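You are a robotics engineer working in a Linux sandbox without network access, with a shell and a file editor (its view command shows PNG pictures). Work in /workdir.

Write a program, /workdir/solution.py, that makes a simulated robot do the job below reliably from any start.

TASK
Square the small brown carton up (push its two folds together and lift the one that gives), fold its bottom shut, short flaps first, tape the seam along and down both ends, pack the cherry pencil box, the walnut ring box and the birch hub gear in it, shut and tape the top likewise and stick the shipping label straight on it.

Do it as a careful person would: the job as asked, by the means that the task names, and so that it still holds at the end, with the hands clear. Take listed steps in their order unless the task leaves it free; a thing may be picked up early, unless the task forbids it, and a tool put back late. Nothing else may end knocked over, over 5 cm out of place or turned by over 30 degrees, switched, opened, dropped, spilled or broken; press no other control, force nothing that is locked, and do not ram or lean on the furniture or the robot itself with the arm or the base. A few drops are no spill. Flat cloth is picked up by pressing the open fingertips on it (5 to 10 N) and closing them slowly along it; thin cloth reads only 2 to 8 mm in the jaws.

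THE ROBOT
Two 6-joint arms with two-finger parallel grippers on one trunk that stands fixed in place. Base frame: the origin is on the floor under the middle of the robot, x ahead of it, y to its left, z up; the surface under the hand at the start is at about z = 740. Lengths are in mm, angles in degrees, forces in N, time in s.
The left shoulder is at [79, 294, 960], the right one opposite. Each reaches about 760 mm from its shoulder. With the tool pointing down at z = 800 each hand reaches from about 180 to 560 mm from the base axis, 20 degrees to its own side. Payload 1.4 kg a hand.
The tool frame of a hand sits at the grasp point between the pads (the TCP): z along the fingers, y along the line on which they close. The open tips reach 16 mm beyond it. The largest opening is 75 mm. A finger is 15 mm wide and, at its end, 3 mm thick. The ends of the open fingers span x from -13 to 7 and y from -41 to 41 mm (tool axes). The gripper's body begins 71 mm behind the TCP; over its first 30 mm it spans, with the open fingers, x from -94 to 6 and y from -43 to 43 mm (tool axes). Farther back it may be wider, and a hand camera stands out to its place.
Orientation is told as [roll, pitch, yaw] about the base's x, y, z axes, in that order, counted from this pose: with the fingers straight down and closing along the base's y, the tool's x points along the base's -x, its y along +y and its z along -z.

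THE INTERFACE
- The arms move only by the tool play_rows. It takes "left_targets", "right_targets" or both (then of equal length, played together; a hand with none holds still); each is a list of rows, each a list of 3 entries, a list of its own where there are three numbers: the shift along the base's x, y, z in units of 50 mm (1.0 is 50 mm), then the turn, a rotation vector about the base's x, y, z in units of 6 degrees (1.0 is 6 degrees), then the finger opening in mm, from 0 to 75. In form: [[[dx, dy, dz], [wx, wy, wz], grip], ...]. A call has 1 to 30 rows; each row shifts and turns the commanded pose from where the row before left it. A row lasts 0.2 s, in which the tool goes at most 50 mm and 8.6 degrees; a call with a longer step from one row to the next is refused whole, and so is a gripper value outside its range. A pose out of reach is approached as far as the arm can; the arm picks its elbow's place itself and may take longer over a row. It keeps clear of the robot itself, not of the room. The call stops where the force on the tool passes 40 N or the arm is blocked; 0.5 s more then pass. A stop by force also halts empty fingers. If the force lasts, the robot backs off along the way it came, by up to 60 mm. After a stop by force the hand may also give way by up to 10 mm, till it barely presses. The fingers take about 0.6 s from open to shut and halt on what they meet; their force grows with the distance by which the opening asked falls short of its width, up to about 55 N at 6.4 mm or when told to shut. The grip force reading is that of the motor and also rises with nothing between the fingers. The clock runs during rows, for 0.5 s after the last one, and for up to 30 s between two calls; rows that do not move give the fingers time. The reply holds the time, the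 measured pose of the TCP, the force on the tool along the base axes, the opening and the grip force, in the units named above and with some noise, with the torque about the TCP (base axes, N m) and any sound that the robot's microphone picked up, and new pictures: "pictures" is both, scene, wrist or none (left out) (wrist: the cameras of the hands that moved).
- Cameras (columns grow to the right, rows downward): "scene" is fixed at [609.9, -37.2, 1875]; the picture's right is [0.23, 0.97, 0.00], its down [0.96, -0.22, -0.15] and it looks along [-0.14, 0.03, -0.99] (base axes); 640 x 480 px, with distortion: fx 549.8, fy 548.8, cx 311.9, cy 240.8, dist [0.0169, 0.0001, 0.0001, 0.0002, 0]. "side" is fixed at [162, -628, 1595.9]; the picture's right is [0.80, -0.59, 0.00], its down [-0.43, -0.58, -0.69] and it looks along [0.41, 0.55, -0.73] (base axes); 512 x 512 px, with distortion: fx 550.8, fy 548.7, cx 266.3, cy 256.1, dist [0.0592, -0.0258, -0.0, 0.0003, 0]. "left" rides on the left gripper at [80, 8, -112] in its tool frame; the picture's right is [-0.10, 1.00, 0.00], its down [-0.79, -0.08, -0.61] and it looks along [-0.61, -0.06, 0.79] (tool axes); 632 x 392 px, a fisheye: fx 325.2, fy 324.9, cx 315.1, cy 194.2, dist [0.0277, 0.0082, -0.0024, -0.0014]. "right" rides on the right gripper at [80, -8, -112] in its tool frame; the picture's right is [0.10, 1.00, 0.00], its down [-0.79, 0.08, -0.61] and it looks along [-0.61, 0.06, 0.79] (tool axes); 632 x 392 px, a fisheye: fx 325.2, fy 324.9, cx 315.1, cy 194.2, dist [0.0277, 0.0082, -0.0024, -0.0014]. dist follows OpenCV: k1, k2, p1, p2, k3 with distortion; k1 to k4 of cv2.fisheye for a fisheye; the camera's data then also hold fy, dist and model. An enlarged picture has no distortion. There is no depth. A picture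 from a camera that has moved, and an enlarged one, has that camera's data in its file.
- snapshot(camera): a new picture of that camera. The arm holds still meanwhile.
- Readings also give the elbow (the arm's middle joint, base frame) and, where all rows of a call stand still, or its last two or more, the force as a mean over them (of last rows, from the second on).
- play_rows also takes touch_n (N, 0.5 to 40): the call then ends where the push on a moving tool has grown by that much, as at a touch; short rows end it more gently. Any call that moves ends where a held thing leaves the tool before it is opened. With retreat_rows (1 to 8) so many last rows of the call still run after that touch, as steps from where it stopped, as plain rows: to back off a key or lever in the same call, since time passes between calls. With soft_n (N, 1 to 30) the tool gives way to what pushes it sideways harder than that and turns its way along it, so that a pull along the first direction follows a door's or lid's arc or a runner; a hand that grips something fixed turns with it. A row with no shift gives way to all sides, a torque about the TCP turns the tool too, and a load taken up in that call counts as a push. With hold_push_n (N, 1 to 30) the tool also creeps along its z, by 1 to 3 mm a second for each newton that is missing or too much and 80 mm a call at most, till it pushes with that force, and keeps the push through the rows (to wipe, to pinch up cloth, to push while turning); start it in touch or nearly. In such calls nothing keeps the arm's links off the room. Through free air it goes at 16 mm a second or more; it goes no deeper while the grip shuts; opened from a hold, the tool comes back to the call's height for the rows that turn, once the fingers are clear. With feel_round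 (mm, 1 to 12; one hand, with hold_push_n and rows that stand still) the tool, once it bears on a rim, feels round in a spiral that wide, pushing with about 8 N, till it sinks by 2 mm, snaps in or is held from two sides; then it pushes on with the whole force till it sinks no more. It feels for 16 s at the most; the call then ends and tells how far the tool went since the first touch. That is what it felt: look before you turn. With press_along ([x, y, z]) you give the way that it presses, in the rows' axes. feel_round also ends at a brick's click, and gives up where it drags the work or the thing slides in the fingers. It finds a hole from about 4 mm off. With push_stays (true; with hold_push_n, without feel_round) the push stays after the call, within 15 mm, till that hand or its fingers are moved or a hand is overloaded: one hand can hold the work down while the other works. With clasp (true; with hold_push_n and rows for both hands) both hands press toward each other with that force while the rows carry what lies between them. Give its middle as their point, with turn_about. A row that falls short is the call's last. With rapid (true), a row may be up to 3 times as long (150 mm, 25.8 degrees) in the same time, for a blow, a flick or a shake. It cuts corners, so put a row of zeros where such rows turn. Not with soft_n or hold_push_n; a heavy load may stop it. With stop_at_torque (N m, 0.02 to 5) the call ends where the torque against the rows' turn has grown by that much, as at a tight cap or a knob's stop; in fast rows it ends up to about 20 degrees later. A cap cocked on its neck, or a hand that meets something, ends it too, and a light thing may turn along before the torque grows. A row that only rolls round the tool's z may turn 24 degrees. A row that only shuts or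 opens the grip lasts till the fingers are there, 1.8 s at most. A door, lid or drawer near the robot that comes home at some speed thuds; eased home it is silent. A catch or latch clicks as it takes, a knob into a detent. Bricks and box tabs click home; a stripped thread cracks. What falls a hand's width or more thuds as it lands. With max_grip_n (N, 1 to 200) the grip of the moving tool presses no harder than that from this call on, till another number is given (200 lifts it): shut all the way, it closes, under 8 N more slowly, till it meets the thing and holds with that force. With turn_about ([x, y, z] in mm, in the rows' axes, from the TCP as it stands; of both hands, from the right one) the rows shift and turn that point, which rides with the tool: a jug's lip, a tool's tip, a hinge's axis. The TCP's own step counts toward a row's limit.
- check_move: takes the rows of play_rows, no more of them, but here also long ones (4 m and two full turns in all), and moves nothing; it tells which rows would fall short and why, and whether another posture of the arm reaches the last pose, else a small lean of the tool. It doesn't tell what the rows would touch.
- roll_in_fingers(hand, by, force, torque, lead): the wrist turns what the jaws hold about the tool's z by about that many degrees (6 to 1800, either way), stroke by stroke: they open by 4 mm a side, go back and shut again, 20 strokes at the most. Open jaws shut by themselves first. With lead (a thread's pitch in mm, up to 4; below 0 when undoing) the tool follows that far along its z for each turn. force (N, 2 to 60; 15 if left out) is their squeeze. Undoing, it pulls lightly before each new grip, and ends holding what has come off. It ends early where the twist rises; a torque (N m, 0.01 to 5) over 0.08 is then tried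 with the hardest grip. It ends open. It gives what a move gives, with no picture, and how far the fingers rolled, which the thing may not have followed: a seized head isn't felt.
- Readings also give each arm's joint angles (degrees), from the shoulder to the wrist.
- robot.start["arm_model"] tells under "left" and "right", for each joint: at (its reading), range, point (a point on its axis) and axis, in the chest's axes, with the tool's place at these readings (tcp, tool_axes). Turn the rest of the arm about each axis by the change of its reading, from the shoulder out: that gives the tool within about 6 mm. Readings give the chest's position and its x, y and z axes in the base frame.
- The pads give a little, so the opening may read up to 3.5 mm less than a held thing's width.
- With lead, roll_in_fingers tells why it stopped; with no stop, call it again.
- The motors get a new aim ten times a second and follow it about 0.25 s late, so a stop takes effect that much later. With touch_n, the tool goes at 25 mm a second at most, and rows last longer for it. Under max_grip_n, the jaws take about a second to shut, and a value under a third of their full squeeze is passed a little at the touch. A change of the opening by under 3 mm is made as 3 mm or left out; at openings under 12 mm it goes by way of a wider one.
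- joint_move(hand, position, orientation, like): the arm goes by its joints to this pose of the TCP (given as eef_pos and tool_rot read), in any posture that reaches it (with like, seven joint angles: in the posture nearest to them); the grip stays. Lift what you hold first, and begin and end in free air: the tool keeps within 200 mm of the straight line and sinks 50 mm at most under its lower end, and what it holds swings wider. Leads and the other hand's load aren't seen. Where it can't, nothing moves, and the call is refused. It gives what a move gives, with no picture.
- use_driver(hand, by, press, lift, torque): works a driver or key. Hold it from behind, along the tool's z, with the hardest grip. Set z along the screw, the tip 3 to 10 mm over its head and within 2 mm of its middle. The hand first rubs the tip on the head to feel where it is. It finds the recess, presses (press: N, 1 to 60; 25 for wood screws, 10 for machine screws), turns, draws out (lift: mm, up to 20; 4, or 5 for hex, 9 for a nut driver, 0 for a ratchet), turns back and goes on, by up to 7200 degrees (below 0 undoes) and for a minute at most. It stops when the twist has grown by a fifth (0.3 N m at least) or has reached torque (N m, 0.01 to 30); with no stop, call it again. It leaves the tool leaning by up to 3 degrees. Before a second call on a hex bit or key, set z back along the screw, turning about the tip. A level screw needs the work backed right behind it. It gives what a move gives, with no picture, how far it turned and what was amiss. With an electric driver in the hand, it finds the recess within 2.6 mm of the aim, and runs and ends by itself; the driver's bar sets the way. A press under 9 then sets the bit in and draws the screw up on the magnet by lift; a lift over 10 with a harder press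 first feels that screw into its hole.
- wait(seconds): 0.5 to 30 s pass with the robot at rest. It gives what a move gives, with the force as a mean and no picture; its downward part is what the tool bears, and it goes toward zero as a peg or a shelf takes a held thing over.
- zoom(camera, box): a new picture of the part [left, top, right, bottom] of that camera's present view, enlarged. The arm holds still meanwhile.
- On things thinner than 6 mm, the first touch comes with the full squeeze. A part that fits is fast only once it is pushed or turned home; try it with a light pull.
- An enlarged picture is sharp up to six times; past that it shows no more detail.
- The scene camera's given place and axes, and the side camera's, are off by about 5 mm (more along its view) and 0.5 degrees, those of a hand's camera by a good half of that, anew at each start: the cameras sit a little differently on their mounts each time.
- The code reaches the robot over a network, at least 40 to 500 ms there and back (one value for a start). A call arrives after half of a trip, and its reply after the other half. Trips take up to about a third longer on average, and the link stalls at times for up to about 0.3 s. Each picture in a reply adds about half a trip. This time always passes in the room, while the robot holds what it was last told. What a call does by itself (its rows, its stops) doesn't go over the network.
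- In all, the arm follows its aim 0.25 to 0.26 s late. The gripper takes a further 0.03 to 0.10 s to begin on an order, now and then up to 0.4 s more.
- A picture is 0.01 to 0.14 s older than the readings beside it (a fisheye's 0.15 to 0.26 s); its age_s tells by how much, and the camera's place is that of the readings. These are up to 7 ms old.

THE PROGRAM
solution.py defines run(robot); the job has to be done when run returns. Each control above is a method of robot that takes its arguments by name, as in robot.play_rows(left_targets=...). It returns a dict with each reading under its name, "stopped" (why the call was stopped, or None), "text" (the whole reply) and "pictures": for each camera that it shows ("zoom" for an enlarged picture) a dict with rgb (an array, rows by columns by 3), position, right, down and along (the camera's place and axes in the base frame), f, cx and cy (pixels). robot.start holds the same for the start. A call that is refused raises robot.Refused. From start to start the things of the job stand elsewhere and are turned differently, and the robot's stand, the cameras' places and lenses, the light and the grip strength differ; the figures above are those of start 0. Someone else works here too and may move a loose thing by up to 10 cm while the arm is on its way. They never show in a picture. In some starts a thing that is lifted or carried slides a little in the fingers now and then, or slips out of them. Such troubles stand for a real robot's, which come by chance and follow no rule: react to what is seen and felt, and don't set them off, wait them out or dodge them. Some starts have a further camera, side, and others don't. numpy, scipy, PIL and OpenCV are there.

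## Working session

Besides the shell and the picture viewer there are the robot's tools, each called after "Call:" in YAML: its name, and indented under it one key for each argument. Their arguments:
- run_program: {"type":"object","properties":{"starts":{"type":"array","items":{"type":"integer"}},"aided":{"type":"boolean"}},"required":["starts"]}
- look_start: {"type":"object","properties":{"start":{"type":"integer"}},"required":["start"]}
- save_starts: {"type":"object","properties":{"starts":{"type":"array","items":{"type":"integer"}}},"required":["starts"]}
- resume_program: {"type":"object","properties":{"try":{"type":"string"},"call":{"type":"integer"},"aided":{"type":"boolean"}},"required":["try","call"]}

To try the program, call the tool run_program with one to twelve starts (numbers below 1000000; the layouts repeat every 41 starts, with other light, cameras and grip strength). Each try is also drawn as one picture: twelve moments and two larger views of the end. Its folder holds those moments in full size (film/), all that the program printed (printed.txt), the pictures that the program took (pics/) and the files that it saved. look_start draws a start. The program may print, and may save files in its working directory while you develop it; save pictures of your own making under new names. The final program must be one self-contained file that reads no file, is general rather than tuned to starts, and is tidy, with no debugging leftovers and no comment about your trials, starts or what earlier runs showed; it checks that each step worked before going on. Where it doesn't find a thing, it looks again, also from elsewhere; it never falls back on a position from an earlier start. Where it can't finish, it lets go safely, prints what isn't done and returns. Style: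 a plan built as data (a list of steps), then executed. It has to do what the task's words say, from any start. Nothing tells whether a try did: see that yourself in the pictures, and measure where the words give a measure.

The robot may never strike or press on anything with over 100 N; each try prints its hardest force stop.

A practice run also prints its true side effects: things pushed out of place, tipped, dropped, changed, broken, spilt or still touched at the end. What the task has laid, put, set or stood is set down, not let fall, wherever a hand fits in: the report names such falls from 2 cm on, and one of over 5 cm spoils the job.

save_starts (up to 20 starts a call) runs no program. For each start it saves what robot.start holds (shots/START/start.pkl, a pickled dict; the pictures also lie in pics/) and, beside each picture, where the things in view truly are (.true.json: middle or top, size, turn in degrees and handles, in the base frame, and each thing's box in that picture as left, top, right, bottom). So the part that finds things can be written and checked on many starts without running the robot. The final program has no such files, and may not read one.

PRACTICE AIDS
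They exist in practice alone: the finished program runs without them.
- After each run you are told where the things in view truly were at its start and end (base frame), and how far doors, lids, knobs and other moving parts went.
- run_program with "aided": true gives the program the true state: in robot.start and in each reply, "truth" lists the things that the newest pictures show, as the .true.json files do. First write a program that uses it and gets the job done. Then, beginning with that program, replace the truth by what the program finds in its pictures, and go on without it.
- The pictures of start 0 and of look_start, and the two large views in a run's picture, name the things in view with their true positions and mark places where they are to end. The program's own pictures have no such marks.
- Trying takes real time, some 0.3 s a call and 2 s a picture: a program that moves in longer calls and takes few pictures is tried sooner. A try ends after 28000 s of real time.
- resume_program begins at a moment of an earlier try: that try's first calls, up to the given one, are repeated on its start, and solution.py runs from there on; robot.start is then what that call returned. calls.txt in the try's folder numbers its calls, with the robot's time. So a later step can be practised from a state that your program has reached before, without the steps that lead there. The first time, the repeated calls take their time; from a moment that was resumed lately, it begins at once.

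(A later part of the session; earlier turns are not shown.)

```bash
cd /workdir; cat src/f_form.py src/g_flaps.py
```

```text
# ----------------------------------------------------------------------------- forming the carton

def at_fold(box, hand, out, up, lean):
    """The shut fingers beyond one fold of the flat carton, their flat side toward it."""
    inward = SIDE[hand] * box.u
    return At(box.middle * LEVEL - (186 + out) * inward + (TABLE + up) * Z, aim(tan(lean) * inward - Z, box.up), 0, STILL)


def open_flat(job):
    """Pushes the two folds together and lifts the right one, so that the carton opens into a tube."""
    lean = {LEFT: 22, RIGHT: 0}
    job.go(**{hand: at_fold(job.box, hand, 20, 90, lean[hand]) for hand in HANDS})
    box = job.find_box(*HANDS)
    u, out = box.u, {LEFT: 10, RIGHT: 18}
    job.move(**{hand: at_fold(box, hand, out[hand], 14, lean[hand]) for hand in HANDS})
    job.move(6, **{hand: At(at_fold(box, hand, out[hand], -4, 0).p, push=-5 * Z) for hand in HANDS})
    for hand in HANDS:
        print('touch', hand, job.eyes.touched(hand, TABLE + 3 * sin(lean[hand])))
    job.move(8, left=At(job.left.now.p, push=10 * u - 24 * Z), right=at_fold(box, RIGHT, -4, 4, 0))
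    job.move(rows=4, right=At(at_fold(box, RIGHT, -6, 4, 0).p, push=-14 * u))
    job.move(rows=4, right=At(push=-22 * u))
    job.rig.show('pushed')
    corner = box.middle * LEVEL + TABLE * Z + ((job.left.now.p - box.middle) @ u + LENGTH + 3) * u

    def lifting(angle, force=0, out=6):
        return At(corner + (out + WIDTH * cos(angle)) * u + (1 + WIDTH * sin(angle) - np.interp(angle, (10, 60), (0, 18))) * Z,
                  aim(-tan(np.interp(angle, (28, 70, 90), (0, 5, 20))) * u - Z, box.up), 0, -force * u)

    job.move(rows=4, right=lifting(9, 22))
    job.move(right=[lifting(a, np.interp(a, (10, 16, 25, 35, 60, 75), (22, 20, 14, 10, 4, 2)))
                    for a in (11, 13, 16, *range(20, 86, 5))])
    job.rig.show('up')
    job.move(right=[*map(lifting, (70, 55, 40, 25)), lifting(20, out=46), raised(lifting(20, out=46), 110)])
    job.move(rows=3, left=At(push=STILL))
    job.move(left=At(job.left.goal.p - 25 * u + 110 * Z))
    middle = corner - (LENGTH - WIDTH * cos(26)) / 2 * u
    job.box = box.but(x=middle[0], y=middle[1], shear=26)
    if job.find_box(*HANDS, free=HANDS, shear=10)['shear'] < 14:
        raise Fault('the carton stayed flat')


def stand_on_flaps(job):
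    """Pinches the upper bottom flap of the lying tube and swings the tube onto its top flaps."""
    def swinging(angle, way, up=0, grip=None, back=0, pitch=0):
        box, end = job.box, job.box.but(ON_FLAPS, x=job.spot[0] - 10, y=job.spot[1] - 15, yaw=-75)
        u = heading(box.yaw + way * (end.yaw - box.yaw))
        rim = turn(-angle * u) @ np.cross(u, Z)
        hinge = (1 - way) * (box.crease(FAR)[0] - 40 * box.u) + way * (end.crease(FAR)[0] - 40 * end.u)
        hinge[2] = TABLE + (HEIGHT + FLAP) * sin(angle) + (5 + WIDTH * sin(box.shear)) * cos(angle) + up
        inward = -turn(-pitch * u) @ rim
        return At(hinge + 52 * rim - back * inward, aim(inward + tan(30) * u, -u), grip, STILL)

    job.park(RIGHT)
    job.go(left=swinging(0, 0, 50, 55, 25, 38))
    job.find_box(LEFT, shear=3)
    job.move(left=swinging(0, 0, -4, 55, 25, 38))
    job.move(10, left=swinging(0, 0, -2, 55, -8, 38))
    job.move(rows=5, left=swinging(0, 0, 15, 0, -4, 38))
    job.rig.show('pinch')
    if job.left.width < 1.2:
        job.move(left=backed(job.left.goal, 40, 55))
        raise Fault('the fingers missed the bottom flap')
    job.move(20, left=[swinging(38, 0.1, 25), swinging(60, 0.6, 25), swinging(90, 1, 25)])
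    job.move(8, left=swinging(90, 1, -1))
    job.move(rows=3, left=At(grip=30))
    job.move(left=backed(job.left.goal, 80))
    job.box = job.box.but(ON_FLAPS, x=job.spot[0] - 10, y=job.spot[1] - 15, yaw=-75)
    job.study_box([LEFT], 1, shear=5)


def on_diagonal(box, shear, out=0, up=0, force=0):
    """The sides of the shut fingers on the two sharp corners of the standing tube."""
    diagonal, poses = unit(LENGTH * box.u + WIDTH * box.s), {}
    ahead = cos(52) * np.cross(Z, diagonal) - sin(52) * Z
    half = np.hypot(LENGTH + WIDTH * cos(shear), WIDTH * sin(shear)) / 2
    for hand in HANDS:
        inward = SIDE[hand] * diagonal
        poses[hand] = At(box.middle - (half + 5 + out) * inward + 30 * ahead + up * Z,
                         aim(ahead + tan(17) * inward, np.cross(diagonal, -ahead)), 0, force * inward)
    return poses


def square_up(job):
    """Squeezes the long diagonal past square, so far that the tube springs back square."""
    shear = 138
    for attempt in range(4):
        job.go(**on_diagonal(job.box, job.box.shear, 45, 60))
        box = job.find_box(*HANDS, shear=4)
        job.move(**on_diagonal(box, box.shear, 25))
        job.move(8, **together(on_diagonal(box, box.shear, 3),
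                               *(on_diagonal(box, a, force=3) for a in np.linspace(box.shear + 15, shear, 4))))
        job.rig.show('squeezed'); job.rig.seen()
        job.move(10, **together(on_diagonal(box, 100), on_diagonal(box, 80, 25)))
        job.move(**on_diagonal(box, 80, 45, 110))
        job.box = box.but(yaw=yaw_of(LENGTH * box.u + WIDTH * box.s) - atan2(WIDTH, LENGTH), shear=88)
        box = job.find_box(*HANDS, shear=10)
        if box.shear > 86.5:
            return
        shear += 90 - box.shear
    raise Fault('the carton does not stay square')

# ----------------------------------------------------------------------------- the flaps

def pinching_short_flap(box, flap, angle=0, force=0):
    """The right hand's hold on either short flap."""
    hinge, crease, inward = box.crease(flap)
    along = cos(angle) * Z + sin(angle) * inward
    return At(hinge + 20 * crease + 46 * along, aim(tan(47 if flap == LEFT else 55) * crease - along, -crease), None, -force * Z)


def pinch(job, hand, pose, flaps):
    """Takes a flap between the fingers; pose gives the grasp for the carton as it is found."""
    job.go(**{hand: backed(pose(job.box), 65, 50)})
    job.find_box(hand, **flaps)
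    job.move(15, **{hand: [backed(pose(job.box), 50), pose(job.box)]})
    job.move(rows=4, **{hand: At(grip=0)})
    job.rig.show('pinch', [hand])
    if job.arms[hand].width < 1.2:
        job.move(20, **{hand: [At(grip=40), backed(pose(job.box), 65)]})
        raise Fault('the fingers missed the flap')


def let_go(job, hand, back=85, grip=30):
    job.move(rows=3, **{hand: At(grip=grip, push=STILL)})
    job.move(20, **{hand: backed(job.arms[hand].goal, back)})


def take_short_flap(job, flap):
    """Pinches a short flap and carries the carton by it to its place of work."""
    job.park(LEFT)
    pinch(job, RIGHT, lambda box: pinching_short_flap(box, flap, box[flap]), dict(shear=3, right=5))
    start, job.box = job.box, job.box.but(x=job.spot[0], y=job.spot[1], yaw=WORK_YAW)
    lift = (start.stance == ON_FLAPS) * 6
    job.move(10, 3, right=[raised(pinching_short_flap(box, flap, -lift), 2 * lift + 1) for box in (start, job.box)])
    job.rig.seen()
    job.move(6, 3, right=pinching_short_flap(job.box, flap))


def shift_box(job):
    take_short_flap(job, RIGHT)
    let_go(job, RIGHT)
    job.find_box(RIGHT, free=[RIGHT], shear=3, right=5)


def crease_short_flap(job, flap):
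    """Breaks a short flap's stiff crease by bending it in the fingers."""
    take_short_flap(job, flap)
    job.move(8, 4, right=[pinching_short_flap(job.box, flap, a, force=2) for a in (10, 25, 40, 58)])
    job.rig.seen()
    job.move(8, 6, right=[pinching_short_flap(job.box, flap, a, force=1) for a in (40, 27, 22)])
    let_go(job, RIGHT)
    job.box = job.box.but(**{flap: 24})


def on_flap(box, flap, angle, radius, R, force=0, along=0):
    """The shut fingertips on the outside of a flap that is folded by this angle."""
    hinge, crease, inward = box.crease(flap)
    way, outside = sin(angle) * inward + cos(angle) * Z, sin(angle) * Z - cos(angle) * inward
    thick = BOARD / 2 + np.abs(outside @ R) @ vec(7.5, 3, 0)
    return At(hinge + along * crease + radius * way + thick * outside, R, 0, -force * outside)


def on_short_flap(box, hand, angle, force=0, radius=None):
    inward = box.crease(hand)[2]
    if hand == LEFT:
        lean, tilt = np.interp(angle, (0, 60, 90, 120, 150), (25, 35, 35, 28, 15)), np.interp(angle, (0, 45, 120), (20, 12, 4))
        along, camera = 0, -inward
    else:
        lean, tilt = np.interp(angle, (0, 60, 90), (12, 20, 24)), np.interp(angle, (0, 45, 90), (35, 28, 24))
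        along, camera = np.interp(angle, (45, 90), (0, 14)), -inward - tan(np.interp(angle, (0, 90), (36, 44))) * box.w
    return on_flap(box, hand, angle, radius or np.interp(angle, (30, 90), (68, 62)),
                   aim(tan(lean) * inward + tan(tilt) * box.w - Z, camera), force, along)


def fold_short_flaps(job):
    """Pushes both short flaps in; the left is bent so far that it stays, the right hand keeps the right one down."""
    def pushing(angle, force=0, radius=None):
        return {hand: on_short_flap(job.box, hand, min(angle, end), force, radius)
                for hand, end in ((LEFT, 180), (RIGHT, 92))}

    start = min(job.box[LEFT], job.box[RIGHT])
    job.go(**dict(reversed(pushing(start - 25, 0, 125).items())))
    job.find_box(*HANDS, shear=3, left=5, right=5)
    job.move(15, **together(pushing(start - 28, 0, 72), pushing(start - 12)))
    job.move(8, **together(*(pushing(a, np.interp(a - start, (0, 25), (0.5, 4.2))) for a in np.linspace(start, 92, 6))))
    job.rig.show('92'); job.rig.seen()
    job.move(8, **together(*(pushing(a, 4) for a in (110, 130, 156))))
    job.rig.show('156'); job.rig.seen()
    job.move(10, **together(pushing(130, 3), pushing(110, 2.5), pushing(92, 2.5)))
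    job.move(15, left=[on_short_flap(job.box, LEFT, 60), on_short_flap(job.box, LEFT, 25, 0, 130)])
    job.box = job.box.but(left=88, right=90)


def pinching_far_flap(box, angle=0, moment=0):
    along = cos(angle) * Z - sin(angle) * box.w
    return At(box.crease(FAR)[0] - 83 * box.u + 48 * along, aim(tan(60) * box.u - along, -along), None,
              -4 * moment * Z, moment * box.u)


def on_near_flap(box, angle, force=0, radius=None):
    R = aim(tan(np.interp(angle, (0, 90), (33, 40))) * box.w - tan(np.interp(angle, (0, 90), (18, 28))) * box.u - Z, -box.w)
    return on_flap(box, NEAR, angle, radius or np.interp(angle, (50, 90), (68, 60)), R, force, np.interp(angle, (40, 90), (0, 15)))


def on_far_flap(box, angle, force=0, radius=None, grip=26):
    """The left hand's farther finger on the far flap; at the end the nearer one is on the near flap."""
    at = on_flap(box, FAR, angle, radius or np.interp(angle, (40, 90), (66, 62)), aim(tan(38) * box.u - Z, -box.u), force, -30)
    return At(at.p - (grip / 2 + np.interp(angle, (60, 90), (3, 1.5))) * box.w, at.R, grip, at.push)


def against_each_other(box, near, far):
    """The right hand pushes the near flap, and the left, which holds the far one, pushes back."""
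    at, hold = on_near_flap(box, near, np.interp(near, (0, 25), (1, 6.5))), pinching_far_flap(box, far, 0.3)
    return {RIGHT: at, LEFT: At(hold.p, hold.R, None, hold.push[:3] - at.push[:3] * LEVEL,
                                hold.push[3:] - np.cross(at.p - hold.p, at.push[:3]) * Z / 1000)}


def fold_long_flaps(job):
    """The left hand bends the far flap over the short ones, which frees the right hand to push the near one shut."""
    pinch(job, LEFT, lambda box: pinching_far_flap(box, box[FAR]), dict(shear=3))
    box = job.box
    job.move(8, 4, left=[pinching_far_flap(box, a, m) for a, m in ((8, 0.12), (20, 0.2), (32, 0.25), (44, 0.3))])
    job.move(10, right=raised(job.right.goal, 12))
    job.move(right=on_flap(box, RIGHT, 15, 110, on_short_flap(box, RIGHT, 15).R, along=-20))
    job.move(8, 4, left=pinching_far_flap(box, 63, 0.3))
    job.rig.show('far'); job.rig.seen()
    job.box = box.but(far=62, right=86)
    job.go(right=on_near_flap(box, -20, 0, 125))
    box = job.find_box(RIGHT, x=6, y=6, yaw=3, shear=3, far=6)
    job.move(15, right=on_near_flap(box, -14, 0, 68))
    for angles in (((0, 63), (12, 63), (25, 63)), ((38, 55), (50, 46)), ((62, 44), (75, 44), (85, 44), (93, 44))):
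        job.move(8, **together(*(against_each_other(box, *pair) for pair in angles)))
        job.rig.show(f'near {angles[-1]}'); job.rig.seen()
        if norm(job.right.now.p - job.right.goal.p) > 25:
            raise Fault('the near flap does not give')


def hold_long_flaps(job):
    """The left hand leaves the far flap, pushes it shut from outside and ends with a finger on either long flap."""
    job.move(rows=3, right=At(on_near_flap(job.box, 90).p, push=-15 * Z), left=At(push=job.left.push * 0.7))
    job.move(8, left=pinching_far_flap(job.box, 26, 0.05))
    let_go(job, LEFT, 70)
    job.box = job.box.but(near=90, right=90, left=90, far=20)
    job.go(left=on_far_flap(job.box, -5, 0, 135))
    box = job.find_box(LEFT, shear=2, far=8)
    job.move(rows=3, right=At(on_near_flap(box, 90).p, push=-15 * Z))
    job.move(15, left=[on_far_flap(box, box[FAR] - 22, 0, 100), on_far_flap(box, box[FAR] - 16)])
    for angles in ((box[FAR], 35, 48), (62, 76, 88)):
        job.move(8, left=[on_far_flap(box, a, np.interp(a, (box[FAR], 45), (1, 6))) for a in angles])
        job.rig.show(f'far {angles[-1]}'); job.rig.seen()
    job.move(rows=5, left=on_far_flap(box, 90, 19), right=At(push=-4 * Z))
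    job.move(15, right=backed(job.right.goal, 60))
    job.box = box.but(far=90)
    job.find_box(RIGHT, shear=2, far=3, near=3)
    job.rig.show('held')
```

```bash
cd /workdir; cat src/h_tape.py src/i_turn.py src/j_pack.py; cat dev/v1.py dev/k.py dev/d.sh dev/last.sh dev/core.py
```

```text
# ----------------------------------------------------------------------------- the tape gun

ROLLER, ROLLER_RADIUS = vec(141.5, -50.5, 31), 12.0
FOR_TURNING = Hold(RIGHT, GUN, (-60, -17.5, 8), aim(tan(32) * X - Z, -X))
FOR_TAPING = Hold(RIGHT, GUN, (-47, -17.5, 9), aim(tan(15) * X - Z, X))


def place_for_gun(job):
    """The place nearest to the gun's own where the right hand can take it by either hold."""
    home, others = job.places[GUN], job.blocks(GUN)
    line = range(-120, 121, 15)
    places = [vec(x, y, a) + home for x in line for y in line for a in range(0, 91, 6)]

    def cost(place):
        return norm((place - home) * LEVEL + (turn(place[2] * Z) - turn(home[2] * Z)) @ GUN.middle) + (place - home)[2] / 4

    for place in sorted(places, key=cost):
        qs = np.array([job.right.joints(hold.at(place, up)) for hold in (FOR_TURNING, FOR_TAPING) for up in (0, 100)])
        if leeway(qs).min() > 11:
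            balls = placed(GUN.balls, vec(place[0], place[1], TABLE), turn(place[2] * Z))
            if min(block.gap(np.vstack([balls, *arm_balls(RIGHT, qs, 60)])) for block in others) > 15:
                return place
    raise Fault('there is no room to turn the tape gun')


def turn_gun(job):
    place = place_for_gun(job)
    put(job, pick(job, FOR_TURNING), place)


def take_gun(job):
    job.right.point = pick(job, FOR_TAPING).in_hand(ROLLER)


def rolling(box, along, up, lean=0, push=None):
    """The gun hanging over the seam with its roller here, its handle leaning toward the left end."""
    down = sin(lean) * box.u - cos(lean) * Z
    return At(box.at(along, 0, up), aim(-box.w, down) @ FOR_TAPING.R, None, push)


def press_roller(job, at):
    """Presses the roller on, and learns from where it comes to rest how far off it was believed to be."""
    arm, way = job.right, unit(at.push[:3])
    job.move(rows=4, right=at)
    job.rig.rest()
    beyond = (arm.now.p - at.p) @ way
    print('   beyond', beyond, arm.now.p - at.p)
    if abs(beyond) > 22:
        raise Fault('the roller does not bear on the carton')
    arm.point = arm.point - beyond * way @ arm.now.R


def on_far_edge(box, up=0, push=STILL):
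    return At(box.at(-92, 60, 5 + up), aim(tan(52) * box.u - tan(36) * box.w - Z, -box.u), 0, push)


WALL, TOP = LENGTH / 2 + BOARD + ROLLER_RADIUS, BOARD / 2 + ROLLER_RADIUS


def roll(job, speed, *poses):
    job.move(speed, right=[rolling(job.box, *pose) for pose in poses])


def tape_right_end(job):
    box, u = job.box, job.box.u
    job.go(right=rolling(box, WALL + 35, 45, 0, STILL))
    roll(job, 15, (WALL + 22, 0), (WALL + 18, -50))
    job.rig.settle(RIGHT)
    roll(job, 5, (WALL + 2, -50))
    press_roller(job, rolling(box, WALL, -50, 0, -5.5 * u))
    roll(job, 6, (WALL, -48), (WALL, -7)); job.see('wall')
    job.move(rows=2, right=At(push=STILL))
    roll(job, 5, (WALL + 1, 6), (WALL - 7, TOP + 2), (WALL - 21, TOP + 2)); job.where('over')
    press_roller(job, rolling(box, WALL - 21, TOP, 0, -7 * Z))
    roll(job, 8, (WALL - 23, TOP), (45, TOP, 0, -9 * Z)); job.see('top')


def tape_left_end(job):
    box, u = job.box, job.box.u
    job.move(rows=3, left=At(push=STILL))
    job.move(15, left=[raised(job.left.goal, 25), on_far_edge(box, 25)])
    job.move(6, left=on_far_edge(box))
    job.move(rows=4, left=on_far_edge(box, 0, -20 * Z)); job.rig.show('edge'); job.rig.seen()
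    roll(job, 10, (-30, TOP, 25, -7 * Z), (22 - WALL, TOP, 50, -6 * Z)); job.see('end',-90)
    job.move(rows=2, right=At(push=STILL))
    roll(job, 5, (7 - WALL, TOP + 2, 55), (-WALL - 3, 5, 55), (-WALL - 2, -9, 55)); job.where('round')
    press_roller(job, rolling(box, -WALL, -9, 55, 5.5 * u)); job.see('left',-110)
    job.rig.seen()
    roll(job, 6, (-WALL, -11, 55), (-WALL, -50, 55)); job.see('down',-110)
    roll(job, 6, (-WALL, -52, 42, 4 * u)); job.where('42')
    roll(job, 6, (-WALL - 3, -53, 33, 2 * u)); job.where('33')
    roll(job, 6, (-WALL - 12, -53, 22, STILL)); job.where('22')
    roll(job, 12, (-WALL - 35, -45, 15), (-WALL - 35, 0, 15)); job.rig.seen()

# ----------------------------------------------------------------------------- turning the carton over

AXIS = 68.0                                             # from the taped bottom to the line about which the carton turns
ROLL_OVER = ((430, -70, 250, -56, 50), (462, -30, 310, -73, 80), (480, 5, 235, -85, 118), (415, 15, 90, -85, 180))


def clasping(x, y, height, yaw, roll, out=0, force=0):
    """Two left fingertips on the left end, which turn the carton, and the shut right ones as a pivot on the right end."""
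    middle, u, w = vec(x, y, TABLE + height), heading(yaw), heading(yaw + 90)
    lean, toward, tilt = (np.interp(roll, (0, 50, 80, 118, 180), angles) for angles in
                          ((40, 13, -7, -24, -43), (28, 32, 36, 38, 34), (60, 60, 52, 42, 32)))
    down = turn(-roll * u) @ -Z
    return {LEFT: At(middle - (LENGTH / 2 + BOARD + 7.5 * abs(sin(lean)) + out) * u, aim(u + tan(lean) * down, down), 70, force * u),
            RIGHT: At(middle + (LENGTH / 2 + BOARD + 3 + out) * u, aim(sin(tilt) * w - cos(tilt) * Z - tan(toward) * u, 0.3 * u - w),
                      0, -force * u)}


def turn_over(job):
    """Clasps the carton by its ends and rolls it over in the air, so that it stands on its taped bottom."""
    def standing_there(up=0, **options):
        return clasping(*job.box.middle[:2], FLAP + HEIGHT + BOARD - AXIS + up, job.box.yaw + job.box.shear - 90, 0, **options)

    def set_down_there(up=0, **options):
        return clasping(x, y, AXIS + up, yaw, 180, **options)

    x, y, _, yaw, _ = ROLL_OVER[-1]
    job.go(**standing_there(40, out=32))
    job.find_box(*HANDS, shear=2)
    job.move(10, **standing_there(out=15))
    job.rig.settle(*HANDS)
    job.move(5, **standing_there())
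    job.move(rows=5, **standing_there(force=8)); job.rig.show('clasp'); job.rig.seen()
    job.move(12, 4, **together(standing_there(12, force=8), standing_there(24, force=8), clasping(*ROLL_OVER[0], force=8))); job.rig.show('up'); job.rig.seen()
    for pose in ROLL_OVER[1:]:
        job.move(12, 4, **clasping(*pose, force=8)); job.rig.show('roll'); job.rig.seen()
    job.move(5, **set_down_there(-3, force=8)); job.rig.show('down'); job.rig.seen()
    job.move(rows=5, **set_down_there())
    job.move(10, **together(set_down_there(3, out=15), set_down_there(10, out=40)))
    job.box = Box((x, y, yaw, 90, 0, 0, 0, 0), UPRIGHT)
    job.find_box(*HANDS, free=HANDS, shear=3)

# ----------------------------------------------------------------------------- packing

def across(hand, thing, lean, x=0):
    """A hold across a thing, the fingers leaning along it."""
    return Hold(hand, thing, (x + 7 * sin(lean), 0, GRIP_HEIGHT[thing] + 7 * sin(lean)), aim(tan(lean) * X - Z, -X))


GRIP_HEIGHT = {PENCIL_BOX: 13, RING_BOX: 17, GEAR: 1}
PACKING = {GEAR: (across(LEFT, GEAR, 35), (77, 28), 14),                # the hold, the fingertips' place in the carton, their tilt
           RING_BOX: (across(LEFT, RING_BOX, 16, 20), (39, 30), 16),
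           PENCIL_BOX: (across(LEFT, PENCIL_BOX, 35, 42), (72, -28), -12)}
FLOOR = TABLE + 2.5 * BOARD


def lies_ready(job, thing, place, blocks):
    """Whether the thing is out of the carton's way there, and the left hand can take it for packing."""
    balls = placed(thing.balls, vec(place[0], place[1], TABLE), turn(place[2] * Z))
    return min(block.gap(balls) for block in job.reserved()) > 0 and any(
        PACKING[thing][0].ease(job, place + (0, 0, a), blocks) > 3 for a in range(0, 360, thing.period))


def lay_ready(job, thing):
    """Moves a thing, if need be from one hand to the other, to where it lies ready."""
    holds = {hand: [across(hand, thing, lean, x) for lean in (0, 20, 35, 48) for x in (0, -40, 40) if abs(x) < thing.span / 3]
             for hand in HANDS}
    for _ in range(3):
        blocks, start = job.blocks(thing), job.places[thing]
        if lies_ready(job, thing, start, blocks):
            return
        hand = LEFT if easiest(job, holds[LEFT]) else RIGHT
        job.park(OTHER[hand])
        hold = pick(job, *holds[hand])
        places = [vec(x, y, a) for x in range(240, 660, 20) for y in range(-100, 480, 20) for a in range(-90, 91, 30)]
        for place in sorted(places, key=lambda p: norm((p - (420, 330, 0)) * (1, 1, 0.3))):
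            balls = placed(thing.balls, vec(place[0], place[1], TABLE), turn(place[2] * Z))
            if (job.bare(balls) and hold.ease(job, place, blocks) > 0 and min(block.gap(balls) for block in blocks) > 35
                    and (hand == RIGHT or lies_ready(job, thing, place, blocks))):
                break
        else:
            place = start
        put(job, hold, place)
    raise Fault(f'there is no good place for the {thing.name}')


def pack(job, thing):
    """Sets a thing down in the carton; the hand leans so that it and its camera pass between the flaps."""
    hold, place, tilt = PACKING[thing]

    def inside(up):
        box = job.box
        height = FLOOR + hold.tip[2] * cos(tilt) + thing.width / 2 * abs(sin(tilt)) + up
        return At(box.at(*place) * LEVEL + height * Z, turn(tilt * box.u) @ hold.at((0, 0, box.yaw)).R, None, STILL)

    lay_ready(job, thing)
    pick(job, hold)
    job.go(left=inside(195))
    check_hold(job, hold)
    job.find_box(LEFT, shear=2)
    job.move(15, left=inside(150))
    for up in (110, 55):
        job.rig.settle(LEFT)
        job.move(8, left=inside(up)); job.rig.show(f'in {up}', [LEFT]); job.rig.seen()
    job.move(6, left=inside(1)); job.rig.show('down', [LEFT]); job.rig.seen(); job.rig.dlook('side', job.box.at(), 330, 'in')
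    job.rig.rest()
    if job.left.now.p[2] > inside(14).p[2]:
        raise Fault(f'the {thing.name} does not reach the bottom of the carton')
    release(job, hold, 10)
    job.move(10, left=inside(185)); job.rig.seen()
exec(open('/workdir/dev/lay4.py').read().split("if __name__")[0])
import time
def lightness(rgb):
    light = cv2.morphologyEx(cv2.GaussianBlur(rgb.mean(-1), (0, 0), 0.7), cv2.MORPH_CLOSE, np.ones((5, 5)))
    return np.log(light + 5) / 0.3
def start_view(s,cam='scene'):
    S=pickle.load(open(f'/workdir/shots/{s}/start.pkl','rb')); v=View(S['pictures'][cam])
    for h in HANDS:
        a=Arm(h,S); v.hide_balls(arm_balls(h,a.angles(),75)+(0,0,0,4))
    return v
def plac(p,lean=20,H=282,W=420): return set_down([Block(vec(-96+H/2*sin(lean),0,H/2*cos(lean)),(2,W,H),turn(lean*Y))],*p[:3])
def search2(view, model, guesses, reach, kind, step=8):
    line = np.arange(-(reach // step), reach // step + 1) * step
    shifts = np.array([(x, y, 0) for x in line for y in line], float)
    bare, best = copy.copy(view), (-1, guesses[0])
    bare.hidden = np.zeros_like(view.hidden); 
    for guess in guesses:
        blocks = model(guess)
        which, local, _, outward = outline(bare, blocks, (), step=12)
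        points, across = located(blocks, which, local) + shifts[:, None], 0.8 * step * outward @ view.axes[:, :2].T
        inner, outer = view.project(points - across), view.project(points + across)
        shown = view.shows(inner) & view.shows(outer)
        drop = np.clip(sample(view.image(kind), inner) - sample(view.image(kind), outer),-1,1)
        score = (np.where(shown, drop, 0.3).sum(1) / (len(which) + 5))
        if score.max() > best[0]:
            best = score.max(), np.r_[guess[:2] + shifts[score.argmax(), :2], guess[2:]]
    return best[::-1]
if __name__=='__main__':
    R={}; ims=[]
    for s in range(40):
        t=time.time(); v=start_view(s)
        g,sc=search2(v,plac,[vec(700,-100,a) for a in range(-50,31,5)],330,lightness,step=12)
        z,cov,cnt=fit([v],plac,g,vec(12,12,4),np.zeros((6,0)),kind=lightness); p=g+z*(12,12,4); R[s]=p
        print(s,p,round(sc,2),cnt[0],round(time.time()-t,1),end=' | ' if s%2==0 else '\n')
        A=turn(p[2]*Z); xs,ys=np.meshgrid(np.arange(200,-700,-5.),np.arange(800,-1000,-5.),indexing='ij')
        px=v.project(np.stack([xs,ys,0*xs],-1)@A.T+vec(p[0],p[1],740)).astype(np.float32); im=cv2.remap(draw(v,plac(p)),px[...,0],px[...,1],cv2.INTER_LINEAR)
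        P=lambda q:(int((800-q[1])/5),int((200-q[0])/5))
        cv2.rectangle(im,P((100,640)),P((-574,-640)),(0,0,255),1); cv2.putText(im,str(s),(3,16),0,.55,(0,255,255),2); ims.append(im)
    pickle.dump(R,open('/workdir/dev/plac.pkl','wb')); montage(ims,5)
exec(open('/workdir/dev/core.py').read())
def J(h,at): return inverse(h,at.p-at.R@TIP,at.R)
def rep(h,path,grip=0):
    q=np.array([J(h,a) for a in path]); m=np.minimum(q-LIMITS[:,0],LIMITS[:,1]-q).min(0); B=arm_balls(h,q,grip)
    return f"{m.min():4.0f}(J{m.argmin()+1}) t{gap_to_trunk(B).min():4.0f}"
def lee(h,path): return leeway(np.array([J(h,a) for a in path])).min()
def B0(x=420,y=15,yaw=-70,shear=90,st=ON_FLAPS,f=(0,0,0,0)): return Box((x,y,yaw,shear,*f),st)
#!/bin/bash
cd /workdir; dev/x.sh && python3 dev/dry.py $1 2>&1 | awk '{ if ($0 ~ /lee=-|lee=[0-7]\(|trunk=-|trunk=1?[0-9] |arms=-|arms=[12]?[0-9]$/ || $0 !~ /lee=/) print }' | tail -25
#!/bin/bash
# print the newest run's output and build a montage of its saved pictures
cd /workdir; rm -f dev/t.png; d=$(ls -d runs/* | sort | tail -1); echo $d; sed 's/ bw=[0-9]*//; s/ rw=[0-9]*//' $d/log.txt | cut -c1-230 | tail -${3:-80}
ls $d/v*.png >/dev/null 2>&1 && python3 dev/mont.py dev/t.png ${1:-3} ${2:-1.0} $d/v*.png
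import glob as _g, pickle, sys
for _f in sorted(_g.glob('/workdir/src/[a-z]_*.py')): exec(compile(open(_f).read(),_f,'exec'))
np.set_printoptions(precision=1,suppress=True,linewidth=220)
def draw(view,blocks,others=(),scale=1,col=(0,255,0),im=None):
    if im is None: im=cv2.resize(view.rgb[:,:,::-1].astype(np.uint8),None,fx=scale,fy=scale,interpolation=cv2.INTER_CUBIC)
    for p in outline(view,blocks,others)[2]: cv2.circle(im,tuple(int(round(((v+.5)*scale-.5)*8)) for v in p),8,col,-1,cv2.LINE_AA,3)
    return im
def montage(ims,cols,fn='/workdir/dev/t.png'):
    h=max(i.shape[0] for i in ims); w=max(i.shape[1] for i in ims); M=np.zeros((h*((len(ims)+cols-1)//cols),w*cols,3),np.uint8)
    for k,i in enumerate(ims): M[k//cols*h:k//cols*h+i.shape[0],k%cols*w:k%cols*w+i.shape[1]]=i
    cv2.imwrite(fn,M)
```

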